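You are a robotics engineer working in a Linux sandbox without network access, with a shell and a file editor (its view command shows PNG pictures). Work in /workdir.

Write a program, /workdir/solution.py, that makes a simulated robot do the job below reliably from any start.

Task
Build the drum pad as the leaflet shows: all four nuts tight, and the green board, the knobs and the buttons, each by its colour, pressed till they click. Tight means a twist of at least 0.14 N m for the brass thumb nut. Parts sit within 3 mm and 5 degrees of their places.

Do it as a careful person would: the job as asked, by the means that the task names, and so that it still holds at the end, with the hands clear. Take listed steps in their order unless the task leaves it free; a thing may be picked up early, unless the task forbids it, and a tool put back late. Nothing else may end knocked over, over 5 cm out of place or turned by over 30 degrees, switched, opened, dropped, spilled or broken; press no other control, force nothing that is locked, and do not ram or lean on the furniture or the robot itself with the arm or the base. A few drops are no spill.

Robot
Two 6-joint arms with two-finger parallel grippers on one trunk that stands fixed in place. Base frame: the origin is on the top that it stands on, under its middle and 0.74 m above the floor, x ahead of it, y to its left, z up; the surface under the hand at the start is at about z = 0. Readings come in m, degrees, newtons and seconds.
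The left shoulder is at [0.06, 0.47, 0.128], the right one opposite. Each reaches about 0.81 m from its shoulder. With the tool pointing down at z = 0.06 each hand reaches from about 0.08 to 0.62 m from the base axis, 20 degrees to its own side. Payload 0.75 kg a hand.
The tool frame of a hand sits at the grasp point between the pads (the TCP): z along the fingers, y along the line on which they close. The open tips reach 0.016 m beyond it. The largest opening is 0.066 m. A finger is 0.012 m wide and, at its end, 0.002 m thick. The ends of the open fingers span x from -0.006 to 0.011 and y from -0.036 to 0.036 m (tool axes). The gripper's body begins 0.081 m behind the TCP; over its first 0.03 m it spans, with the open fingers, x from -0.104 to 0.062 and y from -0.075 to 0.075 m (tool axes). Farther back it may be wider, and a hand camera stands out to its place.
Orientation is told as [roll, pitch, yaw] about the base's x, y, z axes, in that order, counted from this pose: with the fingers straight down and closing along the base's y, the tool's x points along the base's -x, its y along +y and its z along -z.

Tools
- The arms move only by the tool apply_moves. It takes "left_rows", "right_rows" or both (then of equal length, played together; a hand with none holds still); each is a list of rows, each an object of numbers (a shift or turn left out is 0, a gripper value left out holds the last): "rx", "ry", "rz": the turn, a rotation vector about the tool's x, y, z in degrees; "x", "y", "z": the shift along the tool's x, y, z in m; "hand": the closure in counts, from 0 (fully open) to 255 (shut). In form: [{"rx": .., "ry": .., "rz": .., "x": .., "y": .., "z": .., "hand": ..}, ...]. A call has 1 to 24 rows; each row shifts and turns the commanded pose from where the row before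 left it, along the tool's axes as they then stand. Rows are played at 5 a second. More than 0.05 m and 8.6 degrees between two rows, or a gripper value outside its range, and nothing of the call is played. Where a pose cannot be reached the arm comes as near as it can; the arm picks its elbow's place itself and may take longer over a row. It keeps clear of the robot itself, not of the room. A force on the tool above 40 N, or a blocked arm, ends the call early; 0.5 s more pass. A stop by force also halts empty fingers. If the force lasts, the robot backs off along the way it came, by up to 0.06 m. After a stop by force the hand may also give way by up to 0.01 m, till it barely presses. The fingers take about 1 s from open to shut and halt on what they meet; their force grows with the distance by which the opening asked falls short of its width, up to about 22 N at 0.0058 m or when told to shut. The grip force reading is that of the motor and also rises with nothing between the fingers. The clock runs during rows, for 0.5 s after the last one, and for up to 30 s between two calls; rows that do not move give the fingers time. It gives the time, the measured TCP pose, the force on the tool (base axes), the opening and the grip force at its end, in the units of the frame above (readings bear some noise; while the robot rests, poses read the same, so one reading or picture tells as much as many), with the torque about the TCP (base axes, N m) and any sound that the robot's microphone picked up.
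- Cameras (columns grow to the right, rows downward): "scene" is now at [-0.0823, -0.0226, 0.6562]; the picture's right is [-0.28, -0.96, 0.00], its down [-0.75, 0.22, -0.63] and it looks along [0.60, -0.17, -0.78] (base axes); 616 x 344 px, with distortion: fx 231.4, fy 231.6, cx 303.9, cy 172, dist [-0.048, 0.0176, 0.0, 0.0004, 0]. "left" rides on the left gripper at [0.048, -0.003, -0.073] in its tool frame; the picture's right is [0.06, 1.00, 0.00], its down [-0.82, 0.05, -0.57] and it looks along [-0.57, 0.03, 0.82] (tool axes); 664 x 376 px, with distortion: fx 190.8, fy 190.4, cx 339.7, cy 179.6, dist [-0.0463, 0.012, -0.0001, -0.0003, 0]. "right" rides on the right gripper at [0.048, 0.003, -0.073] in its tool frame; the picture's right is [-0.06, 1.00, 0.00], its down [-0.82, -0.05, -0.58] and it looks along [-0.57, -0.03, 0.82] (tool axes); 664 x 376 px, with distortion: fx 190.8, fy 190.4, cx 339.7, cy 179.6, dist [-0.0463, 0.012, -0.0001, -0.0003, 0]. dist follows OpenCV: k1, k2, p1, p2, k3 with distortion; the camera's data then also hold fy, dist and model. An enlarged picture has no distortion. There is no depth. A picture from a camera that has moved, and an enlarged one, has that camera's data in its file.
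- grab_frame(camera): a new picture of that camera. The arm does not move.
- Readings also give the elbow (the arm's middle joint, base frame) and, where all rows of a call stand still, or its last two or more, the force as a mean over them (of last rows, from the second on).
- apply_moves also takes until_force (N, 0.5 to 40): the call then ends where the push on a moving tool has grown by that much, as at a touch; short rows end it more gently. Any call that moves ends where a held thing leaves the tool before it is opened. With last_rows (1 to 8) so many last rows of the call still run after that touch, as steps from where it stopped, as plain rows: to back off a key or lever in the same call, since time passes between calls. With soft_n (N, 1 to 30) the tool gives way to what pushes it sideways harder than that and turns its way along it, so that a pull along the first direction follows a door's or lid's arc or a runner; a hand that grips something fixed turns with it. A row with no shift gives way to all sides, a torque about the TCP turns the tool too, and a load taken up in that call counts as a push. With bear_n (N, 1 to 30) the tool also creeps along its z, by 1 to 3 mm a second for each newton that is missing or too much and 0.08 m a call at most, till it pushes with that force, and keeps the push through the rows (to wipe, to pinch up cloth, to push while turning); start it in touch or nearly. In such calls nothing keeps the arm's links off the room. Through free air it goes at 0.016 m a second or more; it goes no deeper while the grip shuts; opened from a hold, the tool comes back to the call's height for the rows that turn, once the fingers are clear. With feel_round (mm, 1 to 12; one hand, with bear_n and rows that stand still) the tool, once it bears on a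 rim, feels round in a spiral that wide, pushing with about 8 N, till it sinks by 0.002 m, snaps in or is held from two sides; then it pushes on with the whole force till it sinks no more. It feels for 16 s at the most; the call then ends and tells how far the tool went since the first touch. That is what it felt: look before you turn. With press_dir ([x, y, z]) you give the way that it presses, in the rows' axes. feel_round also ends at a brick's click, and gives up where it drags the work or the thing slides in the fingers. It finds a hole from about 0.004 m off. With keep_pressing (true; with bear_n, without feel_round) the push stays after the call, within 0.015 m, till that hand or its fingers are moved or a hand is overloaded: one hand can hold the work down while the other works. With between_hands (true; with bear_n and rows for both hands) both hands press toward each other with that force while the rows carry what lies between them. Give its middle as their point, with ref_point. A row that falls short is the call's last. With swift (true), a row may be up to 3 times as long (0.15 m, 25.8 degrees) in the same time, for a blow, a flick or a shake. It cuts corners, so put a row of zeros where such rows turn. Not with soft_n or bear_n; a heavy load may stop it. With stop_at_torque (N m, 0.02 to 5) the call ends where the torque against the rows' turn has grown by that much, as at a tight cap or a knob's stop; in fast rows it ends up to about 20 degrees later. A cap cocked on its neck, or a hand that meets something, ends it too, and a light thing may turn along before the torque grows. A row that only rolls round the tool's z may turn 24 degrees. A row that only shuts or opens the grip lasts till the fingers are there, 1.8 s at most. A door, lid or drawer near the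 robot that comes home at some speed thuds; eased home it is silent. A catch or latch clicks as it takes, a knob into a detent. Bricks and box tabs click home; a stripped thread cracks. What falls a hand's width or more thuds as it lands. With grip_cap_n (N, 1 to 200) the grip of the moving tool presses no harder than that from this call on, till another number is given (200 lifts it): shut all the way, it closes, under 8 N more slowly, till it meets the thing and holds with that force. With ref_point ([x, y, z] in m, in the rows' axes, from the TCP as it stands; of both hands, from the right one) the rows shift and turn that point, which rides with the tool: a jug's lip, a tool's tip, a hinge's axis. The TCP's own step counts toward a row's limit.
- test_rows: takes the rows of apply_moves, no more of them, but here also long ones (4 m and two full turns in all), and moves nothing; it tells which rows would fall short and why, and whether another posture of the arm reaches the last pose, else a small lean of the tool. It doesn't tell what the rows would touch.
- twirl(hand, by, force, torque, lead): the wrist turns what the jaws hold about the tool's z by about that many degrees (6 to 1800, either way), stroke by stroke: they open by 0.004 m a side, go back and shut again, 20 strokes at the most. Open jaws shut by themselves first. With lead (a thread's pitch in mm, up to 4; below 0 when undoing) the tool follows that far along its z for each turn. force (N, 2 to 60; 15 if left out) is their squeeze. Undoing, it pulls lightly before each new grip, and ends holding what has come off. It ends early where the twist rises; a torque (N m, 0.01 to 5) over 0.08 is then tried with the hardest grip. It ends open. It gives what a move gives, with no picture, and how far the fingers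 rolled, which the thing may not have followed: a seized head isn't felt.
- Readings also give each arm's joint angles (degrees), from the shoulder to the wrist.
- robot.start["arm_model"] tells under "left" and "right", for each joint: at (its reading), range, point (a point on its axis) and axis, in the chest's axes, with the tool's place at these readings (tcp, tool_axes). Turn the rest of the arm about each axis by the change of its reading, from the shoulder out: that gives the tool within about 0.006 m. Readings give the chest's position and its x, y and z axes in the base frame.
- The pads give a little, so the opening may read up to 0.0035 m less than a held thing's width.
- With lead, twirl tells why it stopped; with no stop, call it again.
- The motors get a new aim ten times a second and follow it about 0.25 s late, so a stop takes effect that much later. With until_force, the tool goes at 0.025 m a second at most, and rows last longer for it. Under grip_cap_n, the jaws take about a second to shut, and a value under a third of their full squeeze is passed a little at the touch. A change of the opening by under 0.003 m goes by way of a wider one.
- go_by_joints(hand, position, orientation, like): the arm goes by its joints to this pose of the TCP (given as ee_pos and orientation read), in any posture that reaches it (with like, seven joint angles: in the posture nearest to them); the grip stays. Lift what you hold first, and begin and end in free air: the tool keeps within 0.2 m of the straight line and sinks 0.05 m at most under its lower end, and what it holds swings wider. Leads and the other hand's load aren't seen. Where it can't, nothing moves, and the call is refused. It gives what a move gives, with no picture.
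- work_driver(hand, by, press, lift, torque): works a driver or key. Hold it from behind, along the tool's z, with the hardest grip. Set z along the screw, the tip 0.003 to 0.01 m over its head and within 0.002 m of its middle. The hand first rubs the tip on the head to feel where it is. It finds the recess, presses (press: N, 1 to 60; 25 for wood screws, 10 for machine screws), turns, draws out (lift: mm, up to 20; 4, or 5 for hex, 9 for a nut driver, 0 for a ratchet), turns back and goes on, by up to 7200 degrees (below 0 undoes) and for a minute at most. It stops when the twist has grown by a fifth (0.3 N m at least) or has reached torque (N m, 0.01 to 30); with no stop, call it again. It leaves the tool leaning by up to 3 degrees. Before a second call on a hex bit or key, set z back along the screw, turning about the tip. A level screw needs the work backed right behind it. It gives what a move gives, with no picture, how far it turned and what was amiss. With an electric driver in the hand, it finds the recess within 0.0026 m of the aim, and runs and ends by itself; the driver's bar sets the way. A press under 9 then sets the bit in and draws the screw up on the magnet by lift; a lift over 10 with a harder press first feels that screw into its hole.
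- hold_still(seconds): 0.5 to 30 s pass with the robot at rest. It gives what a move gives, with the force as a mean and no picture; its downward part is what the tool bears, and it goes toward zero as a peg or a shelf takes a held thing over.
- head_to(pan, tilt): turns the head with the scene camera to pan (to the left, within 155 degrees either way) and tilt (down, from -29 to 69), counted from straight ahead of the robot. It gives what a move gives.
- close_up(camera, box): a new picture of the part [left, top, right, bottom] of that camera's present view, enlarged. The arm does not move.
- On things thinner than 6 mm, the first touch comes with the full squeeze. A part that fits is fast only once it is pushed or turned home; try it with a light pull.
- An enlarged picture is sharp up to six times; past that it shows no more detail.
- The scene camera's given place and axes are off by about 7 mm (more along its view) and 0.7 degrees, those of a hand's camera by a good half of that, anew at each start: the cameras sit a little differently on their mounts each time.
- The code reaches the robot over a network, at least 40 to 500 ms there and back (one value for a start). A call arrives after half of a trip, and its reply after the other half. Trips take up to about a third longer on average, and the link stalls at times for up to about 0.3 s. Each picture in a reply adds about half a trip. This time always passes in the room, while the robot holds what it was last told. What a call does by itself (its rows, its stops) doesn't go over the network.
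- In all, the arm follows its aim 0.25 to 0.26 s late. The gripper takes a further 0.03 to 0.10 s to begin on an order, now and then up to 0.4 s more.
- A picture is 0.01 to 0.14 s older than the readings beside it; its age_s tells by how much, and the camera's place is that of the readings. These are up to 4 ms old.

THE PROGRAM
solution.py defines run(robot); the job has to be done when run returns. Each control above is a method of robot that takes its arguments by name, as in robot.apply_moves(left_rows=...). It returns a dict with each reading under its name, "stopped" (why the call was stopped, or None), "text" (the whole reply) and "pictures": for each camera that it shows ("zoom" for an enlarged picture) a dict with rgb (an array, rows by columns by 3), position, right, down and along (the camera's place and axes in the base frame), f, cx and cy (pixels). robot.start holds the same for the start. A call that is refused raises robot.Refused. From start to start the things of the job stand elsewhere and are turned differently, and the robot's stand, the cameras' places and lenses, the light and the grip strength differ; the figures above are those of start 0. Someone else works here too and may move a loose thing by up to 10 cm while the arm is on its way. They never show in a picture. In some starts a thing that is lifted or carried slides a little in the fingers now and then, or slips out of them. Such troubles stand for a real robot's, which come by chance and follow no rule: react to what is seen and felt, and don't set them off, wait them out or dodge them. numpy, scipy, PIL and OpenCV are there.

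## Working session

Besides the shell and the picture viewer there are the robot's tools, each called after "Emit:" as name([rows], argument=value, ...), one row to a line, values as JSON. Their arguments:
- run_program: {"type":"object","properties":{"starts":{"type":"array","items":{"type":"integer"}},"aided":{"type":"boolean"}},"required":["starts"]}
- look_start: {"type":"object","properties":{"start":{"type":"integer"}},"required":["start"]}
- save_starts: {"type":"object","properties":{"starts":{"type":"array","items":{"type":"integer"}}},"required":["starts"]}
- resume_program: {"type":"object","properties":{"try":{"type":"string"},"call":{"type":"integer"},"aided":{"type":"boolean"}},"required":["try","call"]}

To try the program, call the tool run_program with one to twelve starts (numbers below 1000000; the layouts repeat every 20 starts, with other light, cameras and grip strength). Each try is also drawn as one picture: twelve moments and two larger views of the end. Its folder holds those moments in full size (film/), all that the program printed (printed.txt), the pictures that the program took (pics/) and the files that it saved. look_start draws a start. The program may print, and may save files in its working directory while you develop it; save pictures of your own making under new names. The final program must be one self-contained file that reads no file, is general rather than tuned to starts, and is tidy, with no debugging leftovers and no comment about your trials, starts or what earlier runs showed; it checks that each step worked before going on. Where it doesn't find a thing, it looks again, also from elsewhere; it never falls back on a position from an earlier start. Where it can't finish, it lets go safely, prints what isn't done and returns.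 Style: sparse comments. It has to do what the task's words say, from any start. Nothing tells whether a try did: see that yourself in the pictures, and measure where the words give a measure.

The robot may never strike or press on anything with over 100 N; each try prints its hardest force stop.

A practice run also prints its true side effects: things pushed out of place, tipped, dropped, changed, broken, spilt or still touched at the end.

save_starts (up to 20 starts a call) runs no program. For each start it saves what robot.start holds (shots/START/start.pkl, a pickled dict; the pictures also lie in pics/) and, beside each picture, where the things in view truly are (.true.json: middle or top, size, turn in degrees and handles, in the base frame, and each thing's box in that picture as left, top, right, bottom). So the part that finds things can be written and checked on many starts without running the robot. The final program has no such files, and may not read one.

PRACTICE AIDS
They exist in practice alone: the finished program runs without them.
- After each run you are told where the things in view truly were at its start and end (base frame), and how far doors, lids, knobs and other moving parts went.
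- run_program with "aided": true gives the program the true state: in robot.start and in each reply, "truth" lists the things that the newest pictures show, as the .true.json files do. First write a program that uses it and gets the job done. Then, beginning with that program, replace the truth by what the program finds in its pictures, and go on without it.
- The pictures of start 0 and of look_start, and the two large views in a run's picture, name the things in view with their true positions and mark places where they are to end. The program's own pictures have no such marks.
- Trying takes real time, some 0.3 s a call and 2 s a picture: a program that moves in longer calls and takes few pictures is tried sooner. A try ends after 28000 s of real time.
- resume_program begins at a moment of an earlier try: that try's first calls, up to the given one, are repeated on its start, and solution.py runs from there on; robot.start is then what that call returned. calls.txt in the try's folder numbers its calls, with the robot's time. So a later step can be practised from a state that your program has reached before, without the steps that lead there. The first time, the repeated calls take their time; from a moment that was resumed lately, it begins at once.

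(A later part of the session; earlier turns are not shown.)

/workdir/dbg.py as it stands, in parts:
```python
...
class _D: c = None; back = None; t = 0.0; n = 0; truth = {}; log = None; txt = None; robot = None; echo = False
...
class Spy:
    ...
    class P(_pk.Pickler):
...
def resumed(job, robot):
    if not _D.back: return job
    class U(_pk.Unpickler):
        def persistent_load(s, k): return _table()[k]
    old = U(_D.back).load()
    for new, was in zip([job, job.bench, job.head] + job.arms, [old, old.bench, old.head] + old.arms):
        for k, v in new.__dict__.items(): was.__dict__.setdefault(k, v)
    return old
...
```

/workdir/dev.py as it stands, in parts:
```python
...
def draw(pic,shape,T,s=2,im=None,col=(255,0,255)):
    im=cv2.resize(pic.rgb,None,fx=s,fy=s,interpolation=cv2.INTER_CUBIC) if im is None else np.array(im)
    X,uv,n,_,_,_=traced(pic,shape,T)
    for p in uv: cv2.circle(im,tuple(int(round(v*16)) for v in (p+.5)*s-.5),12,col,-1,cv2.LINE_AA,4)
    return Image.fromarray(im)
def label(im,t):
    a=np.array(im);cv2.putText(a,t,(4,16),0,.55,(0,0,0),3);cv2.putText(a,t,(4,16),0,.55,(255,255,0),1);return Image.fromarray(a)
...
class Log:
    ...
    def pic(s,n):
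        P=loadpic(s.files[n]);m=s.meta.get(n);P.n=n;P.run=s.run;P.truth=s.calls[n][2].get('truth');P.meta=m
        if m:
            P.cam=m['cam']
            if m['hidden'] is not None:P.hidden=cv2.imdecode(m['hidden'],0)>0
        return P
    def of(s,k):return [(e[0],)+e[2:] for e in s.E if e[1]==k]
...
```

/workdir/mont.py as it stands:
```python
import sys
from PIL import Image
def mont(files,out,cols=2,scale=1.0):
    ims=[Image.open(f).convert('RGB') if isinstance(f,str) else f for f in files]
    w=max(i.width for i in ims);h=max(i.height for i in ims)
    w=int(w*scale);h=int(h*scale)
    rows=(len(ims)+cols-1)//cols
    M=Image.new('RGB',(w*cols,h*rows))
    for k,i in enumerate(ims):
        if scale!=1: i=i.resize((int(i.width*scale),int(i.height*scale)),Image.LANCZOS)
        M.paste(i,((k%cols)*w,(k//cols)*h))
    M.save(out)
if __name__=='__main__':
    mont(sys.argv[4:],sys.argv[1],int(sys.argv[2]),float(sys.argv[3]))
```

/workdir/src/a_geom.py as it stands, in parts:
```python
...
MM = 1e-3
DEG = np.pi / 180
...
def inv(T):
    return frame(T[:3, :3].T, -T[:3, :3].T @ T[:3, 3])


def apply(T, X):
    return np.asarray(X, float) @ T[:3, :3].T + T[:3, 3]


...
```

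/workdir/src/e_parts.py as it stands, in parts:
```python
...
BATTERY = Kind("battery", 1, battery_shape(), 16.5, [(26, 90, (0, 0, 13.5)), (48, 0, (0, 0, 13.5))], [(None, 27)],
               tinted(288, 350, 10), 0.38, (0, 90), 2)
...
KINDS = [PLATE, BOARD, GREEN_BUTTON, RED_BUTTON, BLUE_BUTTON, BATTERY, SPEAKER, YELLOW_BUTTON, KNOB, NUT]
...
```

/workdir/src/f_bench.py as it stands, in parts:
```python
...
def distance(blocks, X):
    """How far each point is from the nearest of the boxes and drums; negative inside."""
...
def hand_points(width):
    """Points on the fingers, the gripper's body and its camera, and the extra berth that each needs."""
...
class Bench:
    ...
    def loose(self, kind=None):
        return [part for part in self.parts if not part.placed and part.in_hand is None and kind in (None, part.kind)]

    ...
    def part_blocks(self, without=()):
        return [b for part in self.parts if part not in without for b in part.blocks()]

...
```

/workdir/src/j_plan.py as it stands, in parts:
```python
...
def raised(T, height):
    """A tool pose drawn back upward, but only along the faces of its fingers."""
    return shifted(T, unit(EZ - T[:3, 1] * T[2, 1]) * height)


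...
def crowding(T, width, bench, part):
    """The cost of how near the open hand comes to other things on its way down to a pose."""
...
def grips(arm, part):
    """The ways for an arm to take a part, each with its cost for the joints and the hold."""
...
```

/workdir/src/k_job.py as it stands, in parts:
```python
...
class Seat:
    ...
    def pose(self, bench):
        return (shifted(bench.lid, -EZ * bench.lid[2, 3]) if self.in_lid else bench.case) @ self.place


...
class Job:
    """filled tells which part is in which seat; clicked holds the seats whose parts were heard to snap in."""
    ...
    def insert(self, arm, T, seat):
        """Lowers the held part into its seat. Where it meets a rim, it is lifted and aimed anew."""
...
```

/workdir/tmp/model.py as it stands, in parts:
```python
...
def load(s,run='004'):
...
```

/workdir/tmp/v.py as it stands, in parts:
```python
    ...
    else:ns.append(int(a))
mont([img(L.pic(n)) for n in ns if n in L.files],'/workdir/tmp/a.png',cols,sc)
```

```bash
cd /workdir; f(){ sed -E 's/np.float64\(([-0-9.]{1,5})[0-9]*\)/\1/g' | cut -c1-150; }; awk '/= battery 0/,/= battery 2/' runs/020_start60/say.txt | f; for s in 62 63 55; do echo == $s; awk '/= battery 0/,/= (battery 1|top plate)/' runs/020_start$s/say.txt | f; done
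```

```text
100 165 ===== battery 0
100 165 TROUBLE the battery can't be reached
100 165 ===== battery 1
104 174 case 0.81 [-0.5 -0.1 0.0 0.0 -0.0 -0.0]
110 174 note
110 174 TROUBLE the battery can't be reached
110 174 ===== battery 2
== 62
110 176 ===== battery 0
110 176 grip battery 8.70 ('right', 1, -20, 3.141, 4.0, 0.012) [20.0 59.3 45.1 19.2 70.7 99.4]
113 185 look right 2.40 0.00 0.00 [0.0 0.0 0.0 0.0 0.0 0.0] False
114 185 note
114 185 examine battery 0.77 [237.5 -262.0 10.6] 3.76 ERR[0.5 -1.0 2.6] tilt 3/0 foot 0 False
114 185 grip battery 7.77 ('right', 1, -20, 3.141, 4.0, 0.012) [21.3 57.8 46.7 15.6 68.9 100.7]
116 190   creep [-0.7 -0.8 -2.2] miss [-0.7 0.4 -0.9]
117 192   creep [0.7 -0.4 0.9] miss [-0.8 0.9 -0.3]
118 193 closed 46.80 [1.5 0.7 -0.1 -0.0 0.6 0.5]
120 195 hold 0.62 0.73 [-3.2 -0.1 0.4 -0.1 -0.3 0.6] [-0.8 -0.1 12.1] 46.80 ERR[0.0 -0.9 0.5] tilt 3/0 foot 37
120 195 way in 1.24 [56.7 67.1 26.2 15.9 98.2 52.7]
123 203 look right 1.87 0.72 230.79 [-0.1 0.1 0.0 -0.1 0.0 -0.0] True
124 203 hold 0.65 0.76 [-1.9 -0.1 1.3 0.6 -4.6 0.1] [-1.6 -0.1 13.8] 46.80 ERR[1.4 0.3 -2.0] tilt 4/7 foot 40
126 206   creep [-0.0 -0.6 -2.2] miss [0.5 1.0 0.1]
127 208   creep [-0.5 -1.0 -0.1] miss [0.2 0.6 0.2]
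128 209   creep [-0.2 -0.6 -0.2] miss [-0.6 -0.7 0.6]
129 210   creep [0.6 0.7 -0.6] miss [-0.2 -0.4 -0.8]
130 210 aimed [-0.2 -0.4 7.7 -0.2 0.3 0.3] ERR[1.5 -0.5 -2.5] tilt 0/12 foot 27
131 212   creep [1.2 -0.7 -5.0] miss [-0.2 0.5 1.9]
131 212   at [-0.2 0.5 5.4] 3.50 [5.0 8.9 0.6]
132 214   creep [0.2 -0.5 -6.4] miss [-0.3 0.1 3.5]
132 214   at [-0.3 0.1 2.5] -1.00 [9.2 10.7 4.0]
135 217 seated 0.69 [0.6 1.3 -0.2 0.7 -2.1 -0.6] ERR[2.0 1.0 -4.3] tilt 2/15 foot 21
135 217 ===== placed battery
135 217 ===== top plate 0
== 63
100 126 ===== battery 0
100 126 grip battery 1.18 ('right', 0, 10, 4.712, 0.2, 0.012) [82.7 9.9 123.8 1.3 36.8 10.3]
102 130 look right 2.34 0.58 32.20 [-0.2 0.4 0.5 0.1 0.2 0.0] True
103 130 note
103 130 examine battery 0.00 [-290.0 -176.6 5.2] 3.60 ERR[52.0 -69.6 -2.8] tilt 3/0 foot 0 True
105 134 case 0.84 [-0.5 -0.3 0.0 0.0 -0.0 -0.1]
111 134 note battery 0.66 [-342. -107.    6.] 1,
111 134 grip battery 5.99 ('right', 1, -5, 3.141, 1.1, 0.012) [89.2 22.7 105.9 8.1 47.1 101.1]
113 144 look right 2.42 0.90 39.94 [0.4 -0.9 0.2 -0.1 -0.3 0.1] True
114 144 note
114 144 examine battery 0.74 [-342.5 -106.3 8.3] 0.36 ERR[-0.5 0.7 0.3] tilt 0/0 foot 0 True
114 144 grip battery 4.43 ('right', 1, -5, 3.141, 1.1, 0.012) [89.9 23.4 104.3 6.5 49.1 103.0]
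116 149   creep [0.9 -1.3 -2.6] miss [0.2 0.1 -1.0]
117 151 closed 46.80 [0.3 0.1 -1.5 -0.2 0.1 0.2]
119 152 hold 0.77 0.78 [-1.3 -0.0 1.1 -0.6 1.1 0.2] [1.9 -0.2 11.7] 46.80 ERR[-0.5 -0.1 -1.2] tilt 1/0 foot 40
119 152 way in 0.25 [54.6 51.8 52.1 3.2 76.5 54.9]
121 157 look right 1.72 0.75 212.94 [0.1 0.1 0.2 -0.1 0.2 -0.0] True
122 157 hold 0.82 0.82 [0.3 -0.2 -0.2 0.8 0.9 0.3] [2.0 -0.1 11.4] 46.80 ERR[0.4 0.0 -1.0] tilt 1/1 foot 43
124 160   creep [0.6 0.1 -0.5] miss [-0.9 -0.5 -0.4]
125 162   creep [0.9 0.5 0.4] miss [1.3 2.4 2.8]
126 163   creep [-1.3 -2.4 -2.8] miss [-1.0 -1.2 -1.6]
127 164   creep [1.0 1.2 1.6] miss [-0.1 -0.2 0.1]
128 164 aimed [-0.1 -0.2 8.6 0.0 0.2 0.3] ERR[1.5 -0.4 -0.5] tilt 0/2 foot 28
129 166   creep [1.1 -0.4 -5.3] miss [0.9 -0.4 -0.8]
129 166   at [0.9 -0.4 2.7] 3.50 [4.1 6.0 -0.5]
130 167   creep [-0.9 0.4 -3.7] miss [1.6 0.4 2.9]
130 167   at [1.6 0.4 1.9] -1.00 [-1.8 -4.4 1.7]
133 170 seated 0.79 [-0.8 0.4 2.5 -0.6 6.0 -0.0] ERR[-0.3 0.3 1.3] tilt 6/0 foot 21
133 170 TROUBLE the battery isn't in its place
133 170 ===== battery 1
== 55
95 132 ===== battery 0
95 132 grip battery 1.94 ('right', 0, 0, 4.712, 0.5, 0.012) [29.9 36.0 82.5 4.3 63.3 -58.6]
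97 136 look right 1.80 0.72 175.89 [-0.3 -0.4 -0.2 0.1 -0.0 0.1] True
98 136 note
98 136 examine battery 0.78 [89.5 -290.5 18.5] 0.96 ERR[-0.5 -0.5 1.5] tilt 0/0 foot 9 True
98 136 grip battery 0.83 ('right', 0, 5, 1.570, 0.2, 0.012) [28.9 33.7 85.6 7.3 59.6 -60.9]
100 141   creep [1.4 -0.1 -2.6] miss [-0.0 0.8 0.6]
101 142   creep [0.0 -0.8 -0.6] miss [1.0 -0.4 0.1]
102 143 closed 25.00 [1.2 -0.2 0.2 -0.3 0.7 -0.1]
104 145 hold 0.81 0.81 [0.5 0.0 0.3 0.2 -0.1 -0.0] [3.3 0.1 12.6] 25.00 ERR[-1.0 -0.4 0.7] tilt 0/0 foot 49
104 145 way in 0.08 [60.2 51.8 51.6 5.8 74.0 -29.3]
106 150 look right 1.59 0.72 186.11 [0.1 0.6 -0.1 0.0 -0.0 -0.0] True
107 150 hold 0.80 0.80 [0.1 -0.2 -0.0 0.4 0.0 0.2] [3.4 -0.0 12.5] 25.00 ERR[-0.6 -0.0 0.2] tilt 0/0 foot 42
109 154   creep [1.8 1.6 -2.0] miss [0.1 0.8 0.2]
110 155   creep [-0.1 -0.8 -0.2] miss [0.1 0.5 0.3]
111 156   creep [-0.1 -0.5 -0.3] miss [0.5 0.3 0.2]
112 158   creep [-0.5 -0.3 -0.2] miss [-0.3 -1.2 -0.0]
113 158 aimed [-0.3 -1.2 8.5 -1.1 0.5 -0.0] ERR[-0.5 -0.2 -0.7] tilt 1/1 foot 28
114 159   creep [0.1 0.5 -5.3] miss [1.0 0.9 2.0]
114 159   at [1.0 0.9 5.5] 3.50 [0.6 2.5 2.0]
115 161   creep [-1.0 -0.9 -6.5] miss [0.4 0.9 5.6]
115 161   at [0.4 0.9 4.6] -1.00 [1.9 2.9 7.1]
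117 162 look right 1.54 0.71 168.60 [-0.3 -0.3 -0.4 -0.0 -0.0 0.0] True
118 162 hold 0.82 0.82 [-0.0 -0.0 0.0 0.1 -0.0 0.0] [3.3 -0.0 12.6] 25.00 ERR[-0.9 -0.0 -0.4] tilt 0/1 foot 38
120 166   creep [0.5 0.6 -2.0] miss [-0.1 0.5 1.6]
121 167   creep [0.1 -0.5 -1.6] miss [-0.2 0.5 0.6]
122 168   creep [0.2 -0.5 -0.6] miss [-0.7 -0.8 -1.8]
123 170   creep [0.7 0.8 1.8] miss [-0.7 -0.9 -1.0]
124 170 aimed [-0.7 -0.9 7.5 -0.1 0.1 -0.2] ERR[-1.0 -0.1 0.3] tilt 0/1 foot 27
125 172   creep [0.1 0.2 -3.8] miss [0.5 0.8 2.7]
125 172   at [0.5 0.8 6.2] 3.50 [1.3 3.0 0.6]
126 173   creep [-0.5 -0.8 -7.2] miss [0.7 2.2 6.4]
126 173   at [0.7 2.2 5.4] -1.00 [2.8 5.1 7.2]
128 175 look right 1.54 0.70 169.84 [0.1 0.4 0.1 0.0 0.0 0.0] True
129 175 hold 0.80 0.81 [-0.0 -0.0 0.0 0.1 -0.0 0.0] [3.3 -0.0 12.6] 25.00 ERR[-1.0 0.4 -0.4] tilt 0/1 foot 39
131 178   creep [2.8 1.9 -2.5] miss [-2.3 -1.2 -1.8]
132 180   creep [2.3 1.2 1.8] miss [2.1 3.2 2.1]
133 181   creep [-2.1 -3.2 -2.1] miss [0.8 0.4 0.1]
134 183   creep [-0.8 -0.4 -0.1] miss [0.1 -0.4 0.3]
135 183 aimed [1.3 -0.4 8.8 -1.4 1.0 -0.1] ERR[-0.9 -0.3 -0.3] tilt 1/2 foot 28
136 184   creep [-0.5 -0.3 -5.3] miss [-0.5 0.3 1.7]
136 184   at [-0.5 0.3 5.2] 3.50 [4.1 9.5 0.0]
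137 186   creep [0.5 -0.3 -6.2] miss [-1.4 0.2 2.4]
137 186   at [-1.4 0.2 1.4] -1.00 [2.9 6.0 1.9]
140 189 seated 0.80 [0.0 -1.4 4.8 -3.7 0.6 0.3] ERR[-1.2 -1.0 3.6] tilt 3/0 foot 21
140 189 TROUBLE the battery isn't in its place
140 189 ===== battery 1
```

```bash
cd /workdir; cat > tmp/w.py <<'EOF'
"""python3 tmp/w.py cols scale RUN:n,n RUN:n  -> pictures with fitted parts"""
import sys;sys.path.insert(0,'/workdir')
from dev import *
ims=[]
for a in sys.argv[3:]:
    run,ns=a.split(':');L=Log(run.replace('_','_start'));P={v['pic']:v for n,v in L.of('part')}
    for n in map(int,ns.split(',')):
        p=L.pic(n);p.rgb=(255*(p.rgb/255.)**.75).astype(np.uint8);v=P.get(n)
        im=draw(p,[k for k in KINDS if k.name==v['kind']][0].shape,inv(p.cam)@v['pose'],1) if v else Image.fromarray(p.rgb)
        ims.append(label(im,'%s %d'%(run,n)))
mont(ims,'/workdir/tmp/a.png',int(sys.argv[1]),float(sys.argv[2]))
EOF
python3 tmp/w.py 3 0.8 020_62:120,130,135 020_55:113,140 020_63:133 020_69:81,100,105
```

```text
(no output)
```

View /workdir/tmp/a.png

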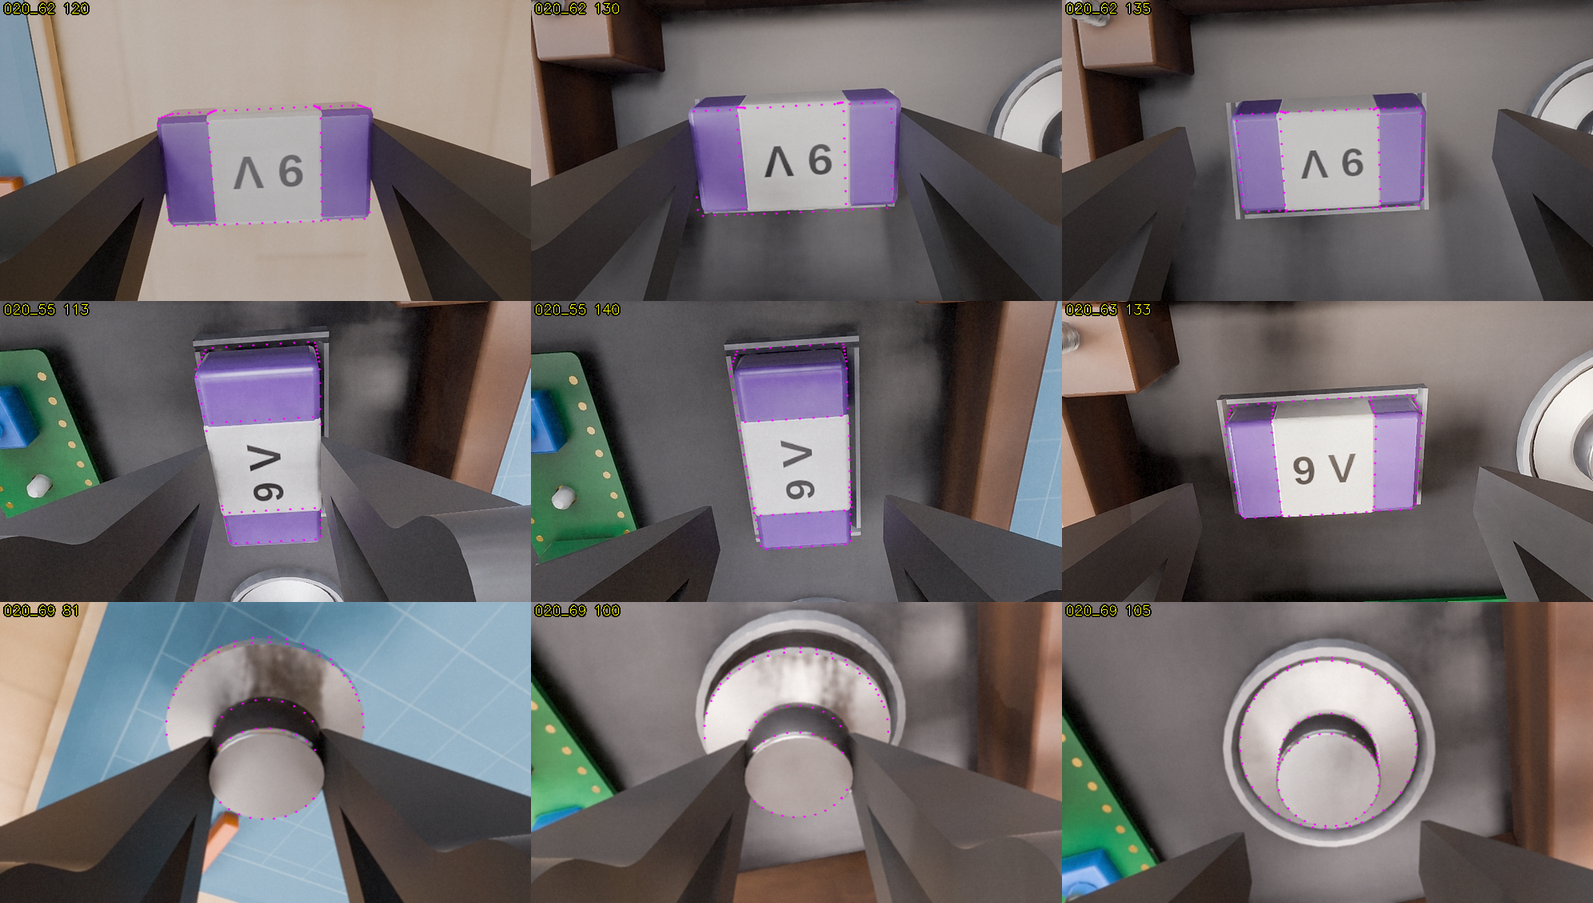

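```bash
cd /workdir; cat >> dev.py <<'EOF'
def loadjob(run,n):
    n=max(k for k in (int(f.split('check_')[1][:-4]) for f in glob.glob(f'/workdir/runs/{run}/check_*.pkl')) if k<=n)
    class R:Refused=KeyError
    _D.back=open(f'/workdir/runs/{run}/check_{n}.pkl','rb');R.start=pickle.load(_D.back)[0];_D.robot=R
    return resumed(Job(R),R)
EOF
python3 - <<'EOF'
import sys;sys.path.insert(0,'/workdir')
from dev import *
J=loadjob('020_start60',100);b=J.bench;p=b.loose(BATTERY)[0];print(p.middle/MM,p.tilt/DEG,p.pose[:3,:3])
G=sorted(grips(J.arms[1],p),key=lambda g:g[0]);print(len(G))
for c,g in G[:12]:
    pts,be=hand_points(g.opening);X=np.array([apply(raised(g.pose,h),pts) for h in(0,.012,.03)])
    B=b.walls+b.part_blocks([p]);d=[(distance([k],X)-be).min() for k in B];k=np.argmin(d)
    print(round(c,1),g.key[1:],crowding(g.pose,g.opening,b,p),round(d[k]/MM,1),B[k][0][:3,3]/MM,pts[(distance([B[k]],X)-be).min(0).argmin()]/MM,(distance(b.floors,X[0])-be).min()/MM)
EOF
f(){ sed -E 's/np.float64\(([-0-9.]{1,5})[0-9]*\)/\1/g' | cut -c1-150; }; grep -E "hold|=====" runs/020_start62/say.txt | head -12 | f;  awk '/= top plate 0/,/= top plate 2/' runs/020_start62/say.txt | grep -v -E "creep|look" | head -40| f
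```

```text
[ 413.79 -285.45   14.52] 94.2996948787321 [[-0.08 -0.07  0.99]
 [ 0.05  1.    0.07]
 [-1.    0.05 -0.07]]
0
0 0 ===== green board 0
46 72 hold 0.78 0.78 [-0.6 -0.3 0.0 1.1 -0.0 -0.0] [2.4 -0.1 11.5] 18.90 ERR[-0.3 -0.9 0.5] tilt 0/0 foot 54
49 76 hold 0.75 0.75 [0.3 -0.0 -0.8 0.1 0.0 0.1] [2.7 -0.1 10.8] 18.90 ERR[-1.1 -0.4 0.3] tilt 0/0 foot 53
60 90 ===== placed green board
69 109 ===== loudspeaker 0
92 153 hold 0.51 0.60 [-1.5 -0.1 0.6 -0.2 -3.2 0.0] [3.3 -0.1 13.2] 20.80 ERR[0.6 0.8 -0.4] tilt 2/1 foot 47
95 158 hold 0.65 0.65 [0.1 -0.0 -0.4 -0.2 0.1 0.0] [3.4 -0.2 12.9] 20.80 ERR[-0.7 1.0 -0.3] tilt 0/3 foot 40
102 166 hold 0.64 0.65 [0.1 0.0 -0.1 -0.2 0.1 0.0] [3.5 -0.2 12.7] 20.80 ERR[-0.5 0.8 -0.1] tilt 0/4 foot 37
110 176 ===== placed loudspeaker
110 176 ===== battery 0
120 195 hold 0.62 0.73 [-3.2 -0.1 0.4 -0.1 -0.3 0.6] [-0.8 -0.1 12.1] 46.80 ERR[0.0 -0.9 0.5] tilt 3/0 foot 37
124 203 hold 0.65 0.76 [-1.9 -0.1 1.3 0.6 -4.6 0.1] [-1.6 -0.1 13.8] 46.80 ERR[1.4 0.3 -2.0] tilt 4/7 foot 40
135 217 ===== top plate 0
135 217 grip plate 2.67 ('left', 0, 5, 4.712, 0.3, 0.012) [-29.1 20.4 104.9 -5.5 51.1 65.8]
139 227 note
139 227 examine plate 0.86 [-0.3 232.5 28.7] 0.28 ERR[-0.3 0.5 -0.3] tilt 0/0 foot 21 True
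139 227 grip plate 0.70 ('left', 0, 5, 4.712, 0.3, 0.012) [-29.3 19.9 105.1 -5.9 51.2 66.0]
141 232 closed 21.40 [0.2 -0.4 0.5 -0.2 0.1 0.0]
143 234 hold 0.81 0.82 [0.3 0.0 0.2 -0.1 -0.1 0.1] [3.7 0.0 12.7] 21.40 ERR[-0.8 0.8 0.0] tilt 0/0 foot 58
143 234 way in 0.14 [-52.9 45.0 58.3 -3.6 71.7 40.0]
146 237 hold 0.75 0.75 [0.1 -0.0 0.0 0.0 0.1 -0.0] [3.8 0.0 12.7] 21.40 ERR[-0.3 -0.2 -0.4] tilt 0/1 foot 78
148 240 head plate 0.93 219.48 [-0.6 -0.4 0.0 0.0 -0.0 -0.1]
154 247 aimed [0.8 -0.3 14.9 0.6 0.6 0.6] ERR[0.5 0.3 -0.3] tilt 0/1 foot 66
155 249   at [0.5 -1.3 11.5] 9.00 [4.8 -7.6 2.9]
156 251   at [0.8 -1.5 6.2] 4.00 [4.3 -8.0 4.8]
157 252   at [1.1 -1.7 5.1] -1.00 [1.8 -3.8 9.1]
160 255 seated 0.86 [0.3 -1.9 8.2 -0.1 4.1 0.6] ERR[-0.6 -0.1 -0.1] tilt 4/4 foot 55
160 255 TROUBLE the top plate isn't in its place
160 255 ===== top plate 1
164 263 case 0.55 [-0.6 3.4 0.0 0.0 -0.0 2.5]
164 263 case 0.55 [-0.6 3.4 0.0 0.0 -0.0 2.5]
164 263 case 0.55 [-0.6 3.4 0.0 0.0 -0.0 2.5]
170 263 note
170 263 grip plate 2.36 ('left', 0, 10, 4.712, 0.2, 0.012) [-51.4 42.0 63.4 -7.1 65.6 42.2]
173 279 note
173 279 examine plate 0.00 [2.2 -1.0 63.5] 0.14 ERR[1.2 1.0 -5.5] tilt 0/4 foot 55 True
175 285 case 0.17 [3.5 1.1 0.0 0.0 -0.0 0.5]
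175 285 case 0.20 [3.6 -3.3 0.0 0.0 -0.0 0.6]
175 285 case 0.17 [-34.6 1.7 0.0 0.0 -0.0 -0.3]
181 285 note
183 301 note plate 0.66 [-2.  2. 65.] 4,
183 301 grip plate 1.63 ('right', 0, 20, 1.570, 0.3, 0.012) [54.6 57.4 38.6 15.4 70.1 -43.7]
186 304 note
186 304 examine plate 0.00 [-1.7 2.2 65.0] 4.19 ERR[-2.7 4.2 -4.0] tilt 4/4 foot 55 True
188 311 case 0.17 [3.6 1.0 0.0 0.0 -0.0 0.6]
188 311 case 0.20 [3.6 -3.3 0.0 0.0 -0.0 0.7]
188 311 case 0.17 [-34.5 1.7 0.0 0.0 -0.0 -0.3]
194 311 note
196 326 note
199 336 note
202 346 note
204 351 note
```

```bash
cd /workdir; f(){ sed -E 's/np.float64\(([-0-9.]{1,5})[0-9]*\)/\1/g' | cut -c1-150; }; grep -o -E "^[0-9]+ [0-9]+ note|battery [0-9.]+ \[[^]]*\] [0-9]+" runs/020_start60/say.txt | head -12 | tr '\n' ' '; echo; for s in 61 62 63 65 67 69; do echo == $s; awk '/head plate/,/seated/' runs/020_start$s/say.txt | awk '/placed top/{exit}1' | grep -v look| head -24 | f; done; python3 tmp/w.py 3 0.8 020_62:148,154,160,164 020_60:10,11
```

```text
15 9 note battery 0.58 [ 414. -285.   15.] 94 41 70 note 82 134 note 110 174 note 117 174 note 124 174 note 131 174 note 138 174 note 145 174 note 152 174 note 
== 61
128 167 head plate 0.91 211.36 [-0.2 -0.6 0.0 0.0 -0.0 -0.1]
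129 169   creep [1.0 0.9 -1.2] miss [-0.5 -0.3 0.6]
130 170   creep [0.5 0.3 -0.6] miss [-0.5 -0.1 -0.7]
131 171   creep [0.5 0.1 0.7] miss [0.5 -0.0 -0.1]
132 172   creep [-0.5 0.0 0.1] miss [0.2 0.1 0.8]
133 172 aimed [0.5 0.7 15.3 0.6 0.8 0.1] ERR[0.1 0.4 -0.9] tilt 1/1 foot 66
134 174   creep [-0.2 0.2 -6.3] miss [1.2 -1.2 3.9]
134 174   at [1.2 -1.2 12.9] 9.00 [1.8 -4.0 2.5]
135 176   creep [-1.2 1.2 -8.9] miss [1.0 -0.6 5.7]
135 176   at [1.0 -0.6 9.7] 4.00 [1.7 -2.2 1.7]
138 177 hold 0.83 0.83 [-0.0 0.0 0.0 -0.1 -0.4 0.0] [3.7 0.1 11.4] 21.50 ERR[-0.2 -0.2 -0.3] tilt 0/1 foot 71
140 179 head plate 0.92 214.76 [-0.6 -0.9 0.0 0.0 -0.0 -0.1]
141 180   creep [0.9 0.9 -1.8] miss [-0.7 -1.3 1.2]
142 182   creep [0.7 1.3 -1.2] miss [-0.1 -0.2 0.1]
143 182 aimed [0.6 0.7 14.6 0.0 0.2 0.0] ERR[0.1 0.4 -0.6] tilt 0/1 foot 67
144 183   creep [0.2 0.7 -5.7] miss [-0.2 0.3 0.6]
144 183   at [-0.2 0.3 9.6] 9.00 [6.0 -6.6 0.0]
145 185   creep [0.2 -0.3 -5.6] miss [-0.4 0.7 -0.1]
145 185   at [-0.4 0.7 3.9] 4.00 [4.8 -4.3 0.1]
146 186   creep [0.4 -0.7 -4.9] miss [0.3 -0.6 2.9]
146 186   at [0.3 -0.6 1.9] -1.00 [-3.9 5.5 2.7]
149 189 seated 0.87 [0.8 0.0 2.3 -0.0 -0.4 0.2] ERR[-0.7 -0.3 0.1] tilt 0/0 foot 55
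151 193 head plate 0.72 309.30 [1.8 -0.1 0.0 0.0 -0.0 0.1]
== 62
148 240 head plate 0.93 219.48 [-0.6 -0.4 0.0 0.0 -0.0 -0.1]
150 243   creep [1.1 0.7 0.1] miss [0.6 0.5 -0.3]
151 244   creep [-0.6 -0.5 0.3] miss [0.3 0.7 -1.3]
152 246   creep [-0.3 -0.7 1.3] miss [-0.6 0.7 -0.4]
153 247   creep [0.6 -0.7 0.4] miss [0.3 -0.7 0.4]
154 247 aimed [0.8 -0.3 14.9 0.6 0.6 0.6] ERR[0.5 0.3 -0.3] tilt 0/1 foot 66
155 249   creep [0.1 1.1 -6.0] miss [0.5 -1.3 2.5]
155 249   at [0.5 -1.3 11.5] 9.00 [4.8 -7.6 2.9]
156 251   creep [-0.5 1.3 -7.5] miss [0.8 -1.5 2.2]
156 251   at [0.8 -1.5 6.2] 4.00 [4.3 -8.0 4.8]
157 252   creep [-0.8 1.5 -7.2] miss [1.1 -1.7 6.1]
157 252   at [1.1 -1.7 5.1] -1.00 [1.8 -3.8 9.1]
160 255 seated 0.86 [0.3 -1.9 8.2 -0.1 4.1 0.6] ERR[-0.6 -0.1 -0.1] tilt 4/4 foot 55
== 63
190 236 head plate 0.91 221.75 [-0.9 -0.5 0.0 -0.0 -0.0 0.2]
192 239   creep [1.4 -1.4 1.7] miss [-0.5 0.4 3.3]
193 240   creep [0.5 -0.4 -3.3] miss [0.4 -0.4 -0.7]
194 242   creep [-0.4 0.4 0.7] miss [0.3 -0.2 -0.2]
195 243   creep [-0.3 0.2 0.2] miss [0.0 0.1 -0.2]
196 243 aimed [0.9 0.6 14.3 0.8 0.6 -0.5] ERR[-0.5 0.3 0.1] tilt 1/1 foot 65
197 244   creep [0.3 0.5 -5.3] miss [0.1 -0.5 2.6]
197 244   at [0.1 -0.5 11.6] 9.00 [3.0 -3.5 1.0]
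198 246   creep [-0.1 0.5 -7.6] miss [0.2 -0.5 5.5]
198 246   at [0.2 -0.5 9.5] 4.00 [0.4 -0.2 0.7]
201 248 hold 0.76 0.76 [-0.1 0.0 0.0 -0.1 -0.7 -0.1] [3.7 0.0 10.3] 21.30 ERR[-0.7 -0.1 0.5] tilt 0/1 foot 75
203 250 head plate 0.91 223.50 [-1.0 -0.6 -0.0 0.0 0.0 -0.3]
208 256   creep [0.9 -1.1 -0.1] miss [-1.7 0.8 -0.8]
209 257   creep [1.7 -0.8 0.8] miss [1.9 -2.9 3.2]
210 258   creep [-1.9 2.9 -3.2] miss [-1.3 1.1 -2.8]
211 260   creep [1.3 -1.1 2.8] miss [-0.2 -0.3 3.4]
212 260 aimed [0.7 0.3 17.9 -0.1 -0.2 -0.0] ERR[0.2 0.1 -0.3] tilt 0/0 foot 70
213 262   creep [0.4 0.9 -8.9] miss [-0.4 0.0 -0.4]
213 262   at [-0.4 0.0 8.6] 9.00 [6.8 -7.2 1.3]
214 263   creep [0.4 -0.0 -4.6] miss [-0.5 -0.3 -1.5]
214 263   at [-0.5 -0.3 2.5] 4.00 [8.4 -10.1 1.5]
215 264   creep [0.5 0.3 -3.5] miss [-0.2 -0.7 3.2]
215 264   at [-0.2 -0.7 2.2] -1.00 [6.9 -7.7 5.3]
218 267 seated 0.85 [0.4 -0.9 2.5 -0.2 -0.3 0.3] ERR[-0.2 -0.1 0.3] tilt 0/0 foot 55
== 65
158 282 head plate 0.92 215.21 [0.3 -0.8 0.0 0.0 0.0 -0.0]
162 289   creep [0.4 0.4 -0.4] miss [-0.2 -0.1 0.2]
163 289 aimed [-0.5 0.7 14.7 0.1 -0.0 0.0] ERR[-0.9 0.5 -0.5] tilt 0/0 foot 67
164 292   creep [-0.6 0.5 -6.1] miss [-0.1 -0.1 1.0]
164 292   at [-0.1 -0.1 10.0] 9.00 [6.3 -7.5 -1.1]
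165 294   creep [0.1 0.1 -6.0] miss [0.0 -0.2 0.3]
165 294   at [0.0 -0.2 4.3] 4.00 [5.3 -5.2 -0.6]
166 295   creep [-0.0 0.2 -5.3] miss [0.6 -0.8 2.5]
166 295   at [0.6 -0.8 1.5] -1.00 [3.8 -4.8 6.2]
169 299 seated 0.88 [0.4 -0.2 2.4 -0.1 -0.4 0.4] ERR[0.0 0.7 0.2] tilt 0/0 foot 55
171 304 head plate 0.75 321.63 [1.2 -0.3 0.0 0.0 -0.0 0.3]
== 67
143 201 head plate 0.92 220.45 [-0.5 0.3 0.0 0.0 0.0 -0.2]
144 203   creep [-0.4 -0.6 -1.2] miss [-0.2 0.5 -0.7]
145 204   creep [0.2 -0.5 0.7] miss [-1.0 0.7 -0.7]
146 205   creep [1.0 -0.7 0.7] miss [-0.8 -0.1 0.3]
147 206   creep [0.8 0.1 -0.3] miss [-0.4 -0.1 -1.2]
148 206 aimed [0.1 -0.5 13.3 0.8 0.7 -0.2] ERR[-0.2 -0.8 -0.9] tilt 1/1 foot 64
149 208   creep [0.8 -0.2 -4.5] miss [-0.0 -0.8 2.0]
149 208   at [-0.0 -0.8 11.0] 9.00 [-6.0 7.4 -2.4]
150 209   creep [0.0 0.8 -7.0] miss [0.8 -0.8 3.2]
150 209   at [0.8 -0.8 7.2] 4.00 [3.4 -3.8 0.0]
151 211   creep [-0.8 0.8 -8.2] miss [0.8 -1.0 5.6]
151 211   at [0.8 -1.0 4.6] -1.00 [-0.5 -1.0 2.1]
154 214 seated 0.87 [1.1 -1.1 1.8 0.0 -0.4 0.1] ERR[-0.3 -0.3 -0.4] tilt 0/0 foot 55
156 218 head plate 0.71 304.11 [2.3 -0.7 0.0 0.0 -0.0 -0.0]
== 69
139 179 head plate 0.91 211.37 [-0.6 0.2 0.0 0.0 -0.0 -0.1]
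144 186   creep [1.3 -0.4 0.1] miss [-0.1 -0.6 -0.5]
145 187   creep [0.1 0.6 0.5] miss [-0.1 -0.4 0.6]
146 188   creep [0.1 0.4 -0.6] miss [0.1 -0.1 0.4]
147 188 aimed [0.7 -0.3 14.9 0.6 0.6 -0.3] ERR[0.2 -0.6 -0.3] tilt 0/1 foot 66
148 190   creep [0.2 -0.9 -6.0] miss [0.1 0.8 -0.9]
148 190   at [0.1 0.8 8.1] 9.00 [3.0 -4.8 -0.2]
149 191   creep [-0.1 -0.8 -4.1] miss [0.3 0.5 -0.2]
149 191   at [0.3 0.5 3.8] 4.00 [-3.7 6.5 -1.4]
150 192   creep [-0.3 -0.5 -4.8] miss [1.0 -0.6 3.0]
150 192   at [1.0 -0.6 2.0] -1.00 [5.0 -5.8 5.6]
153 196 seated 0.87 [1.1 -0.5 1.7 -0.0 -0.3 -0.2] ERR[-0.5 0.3 -0.5] tilt 0/0 foot 55
155 200 head plate 0.70 297.84 [2.1 -0.6 0.0 0.0 -0.0 -0.2]
```

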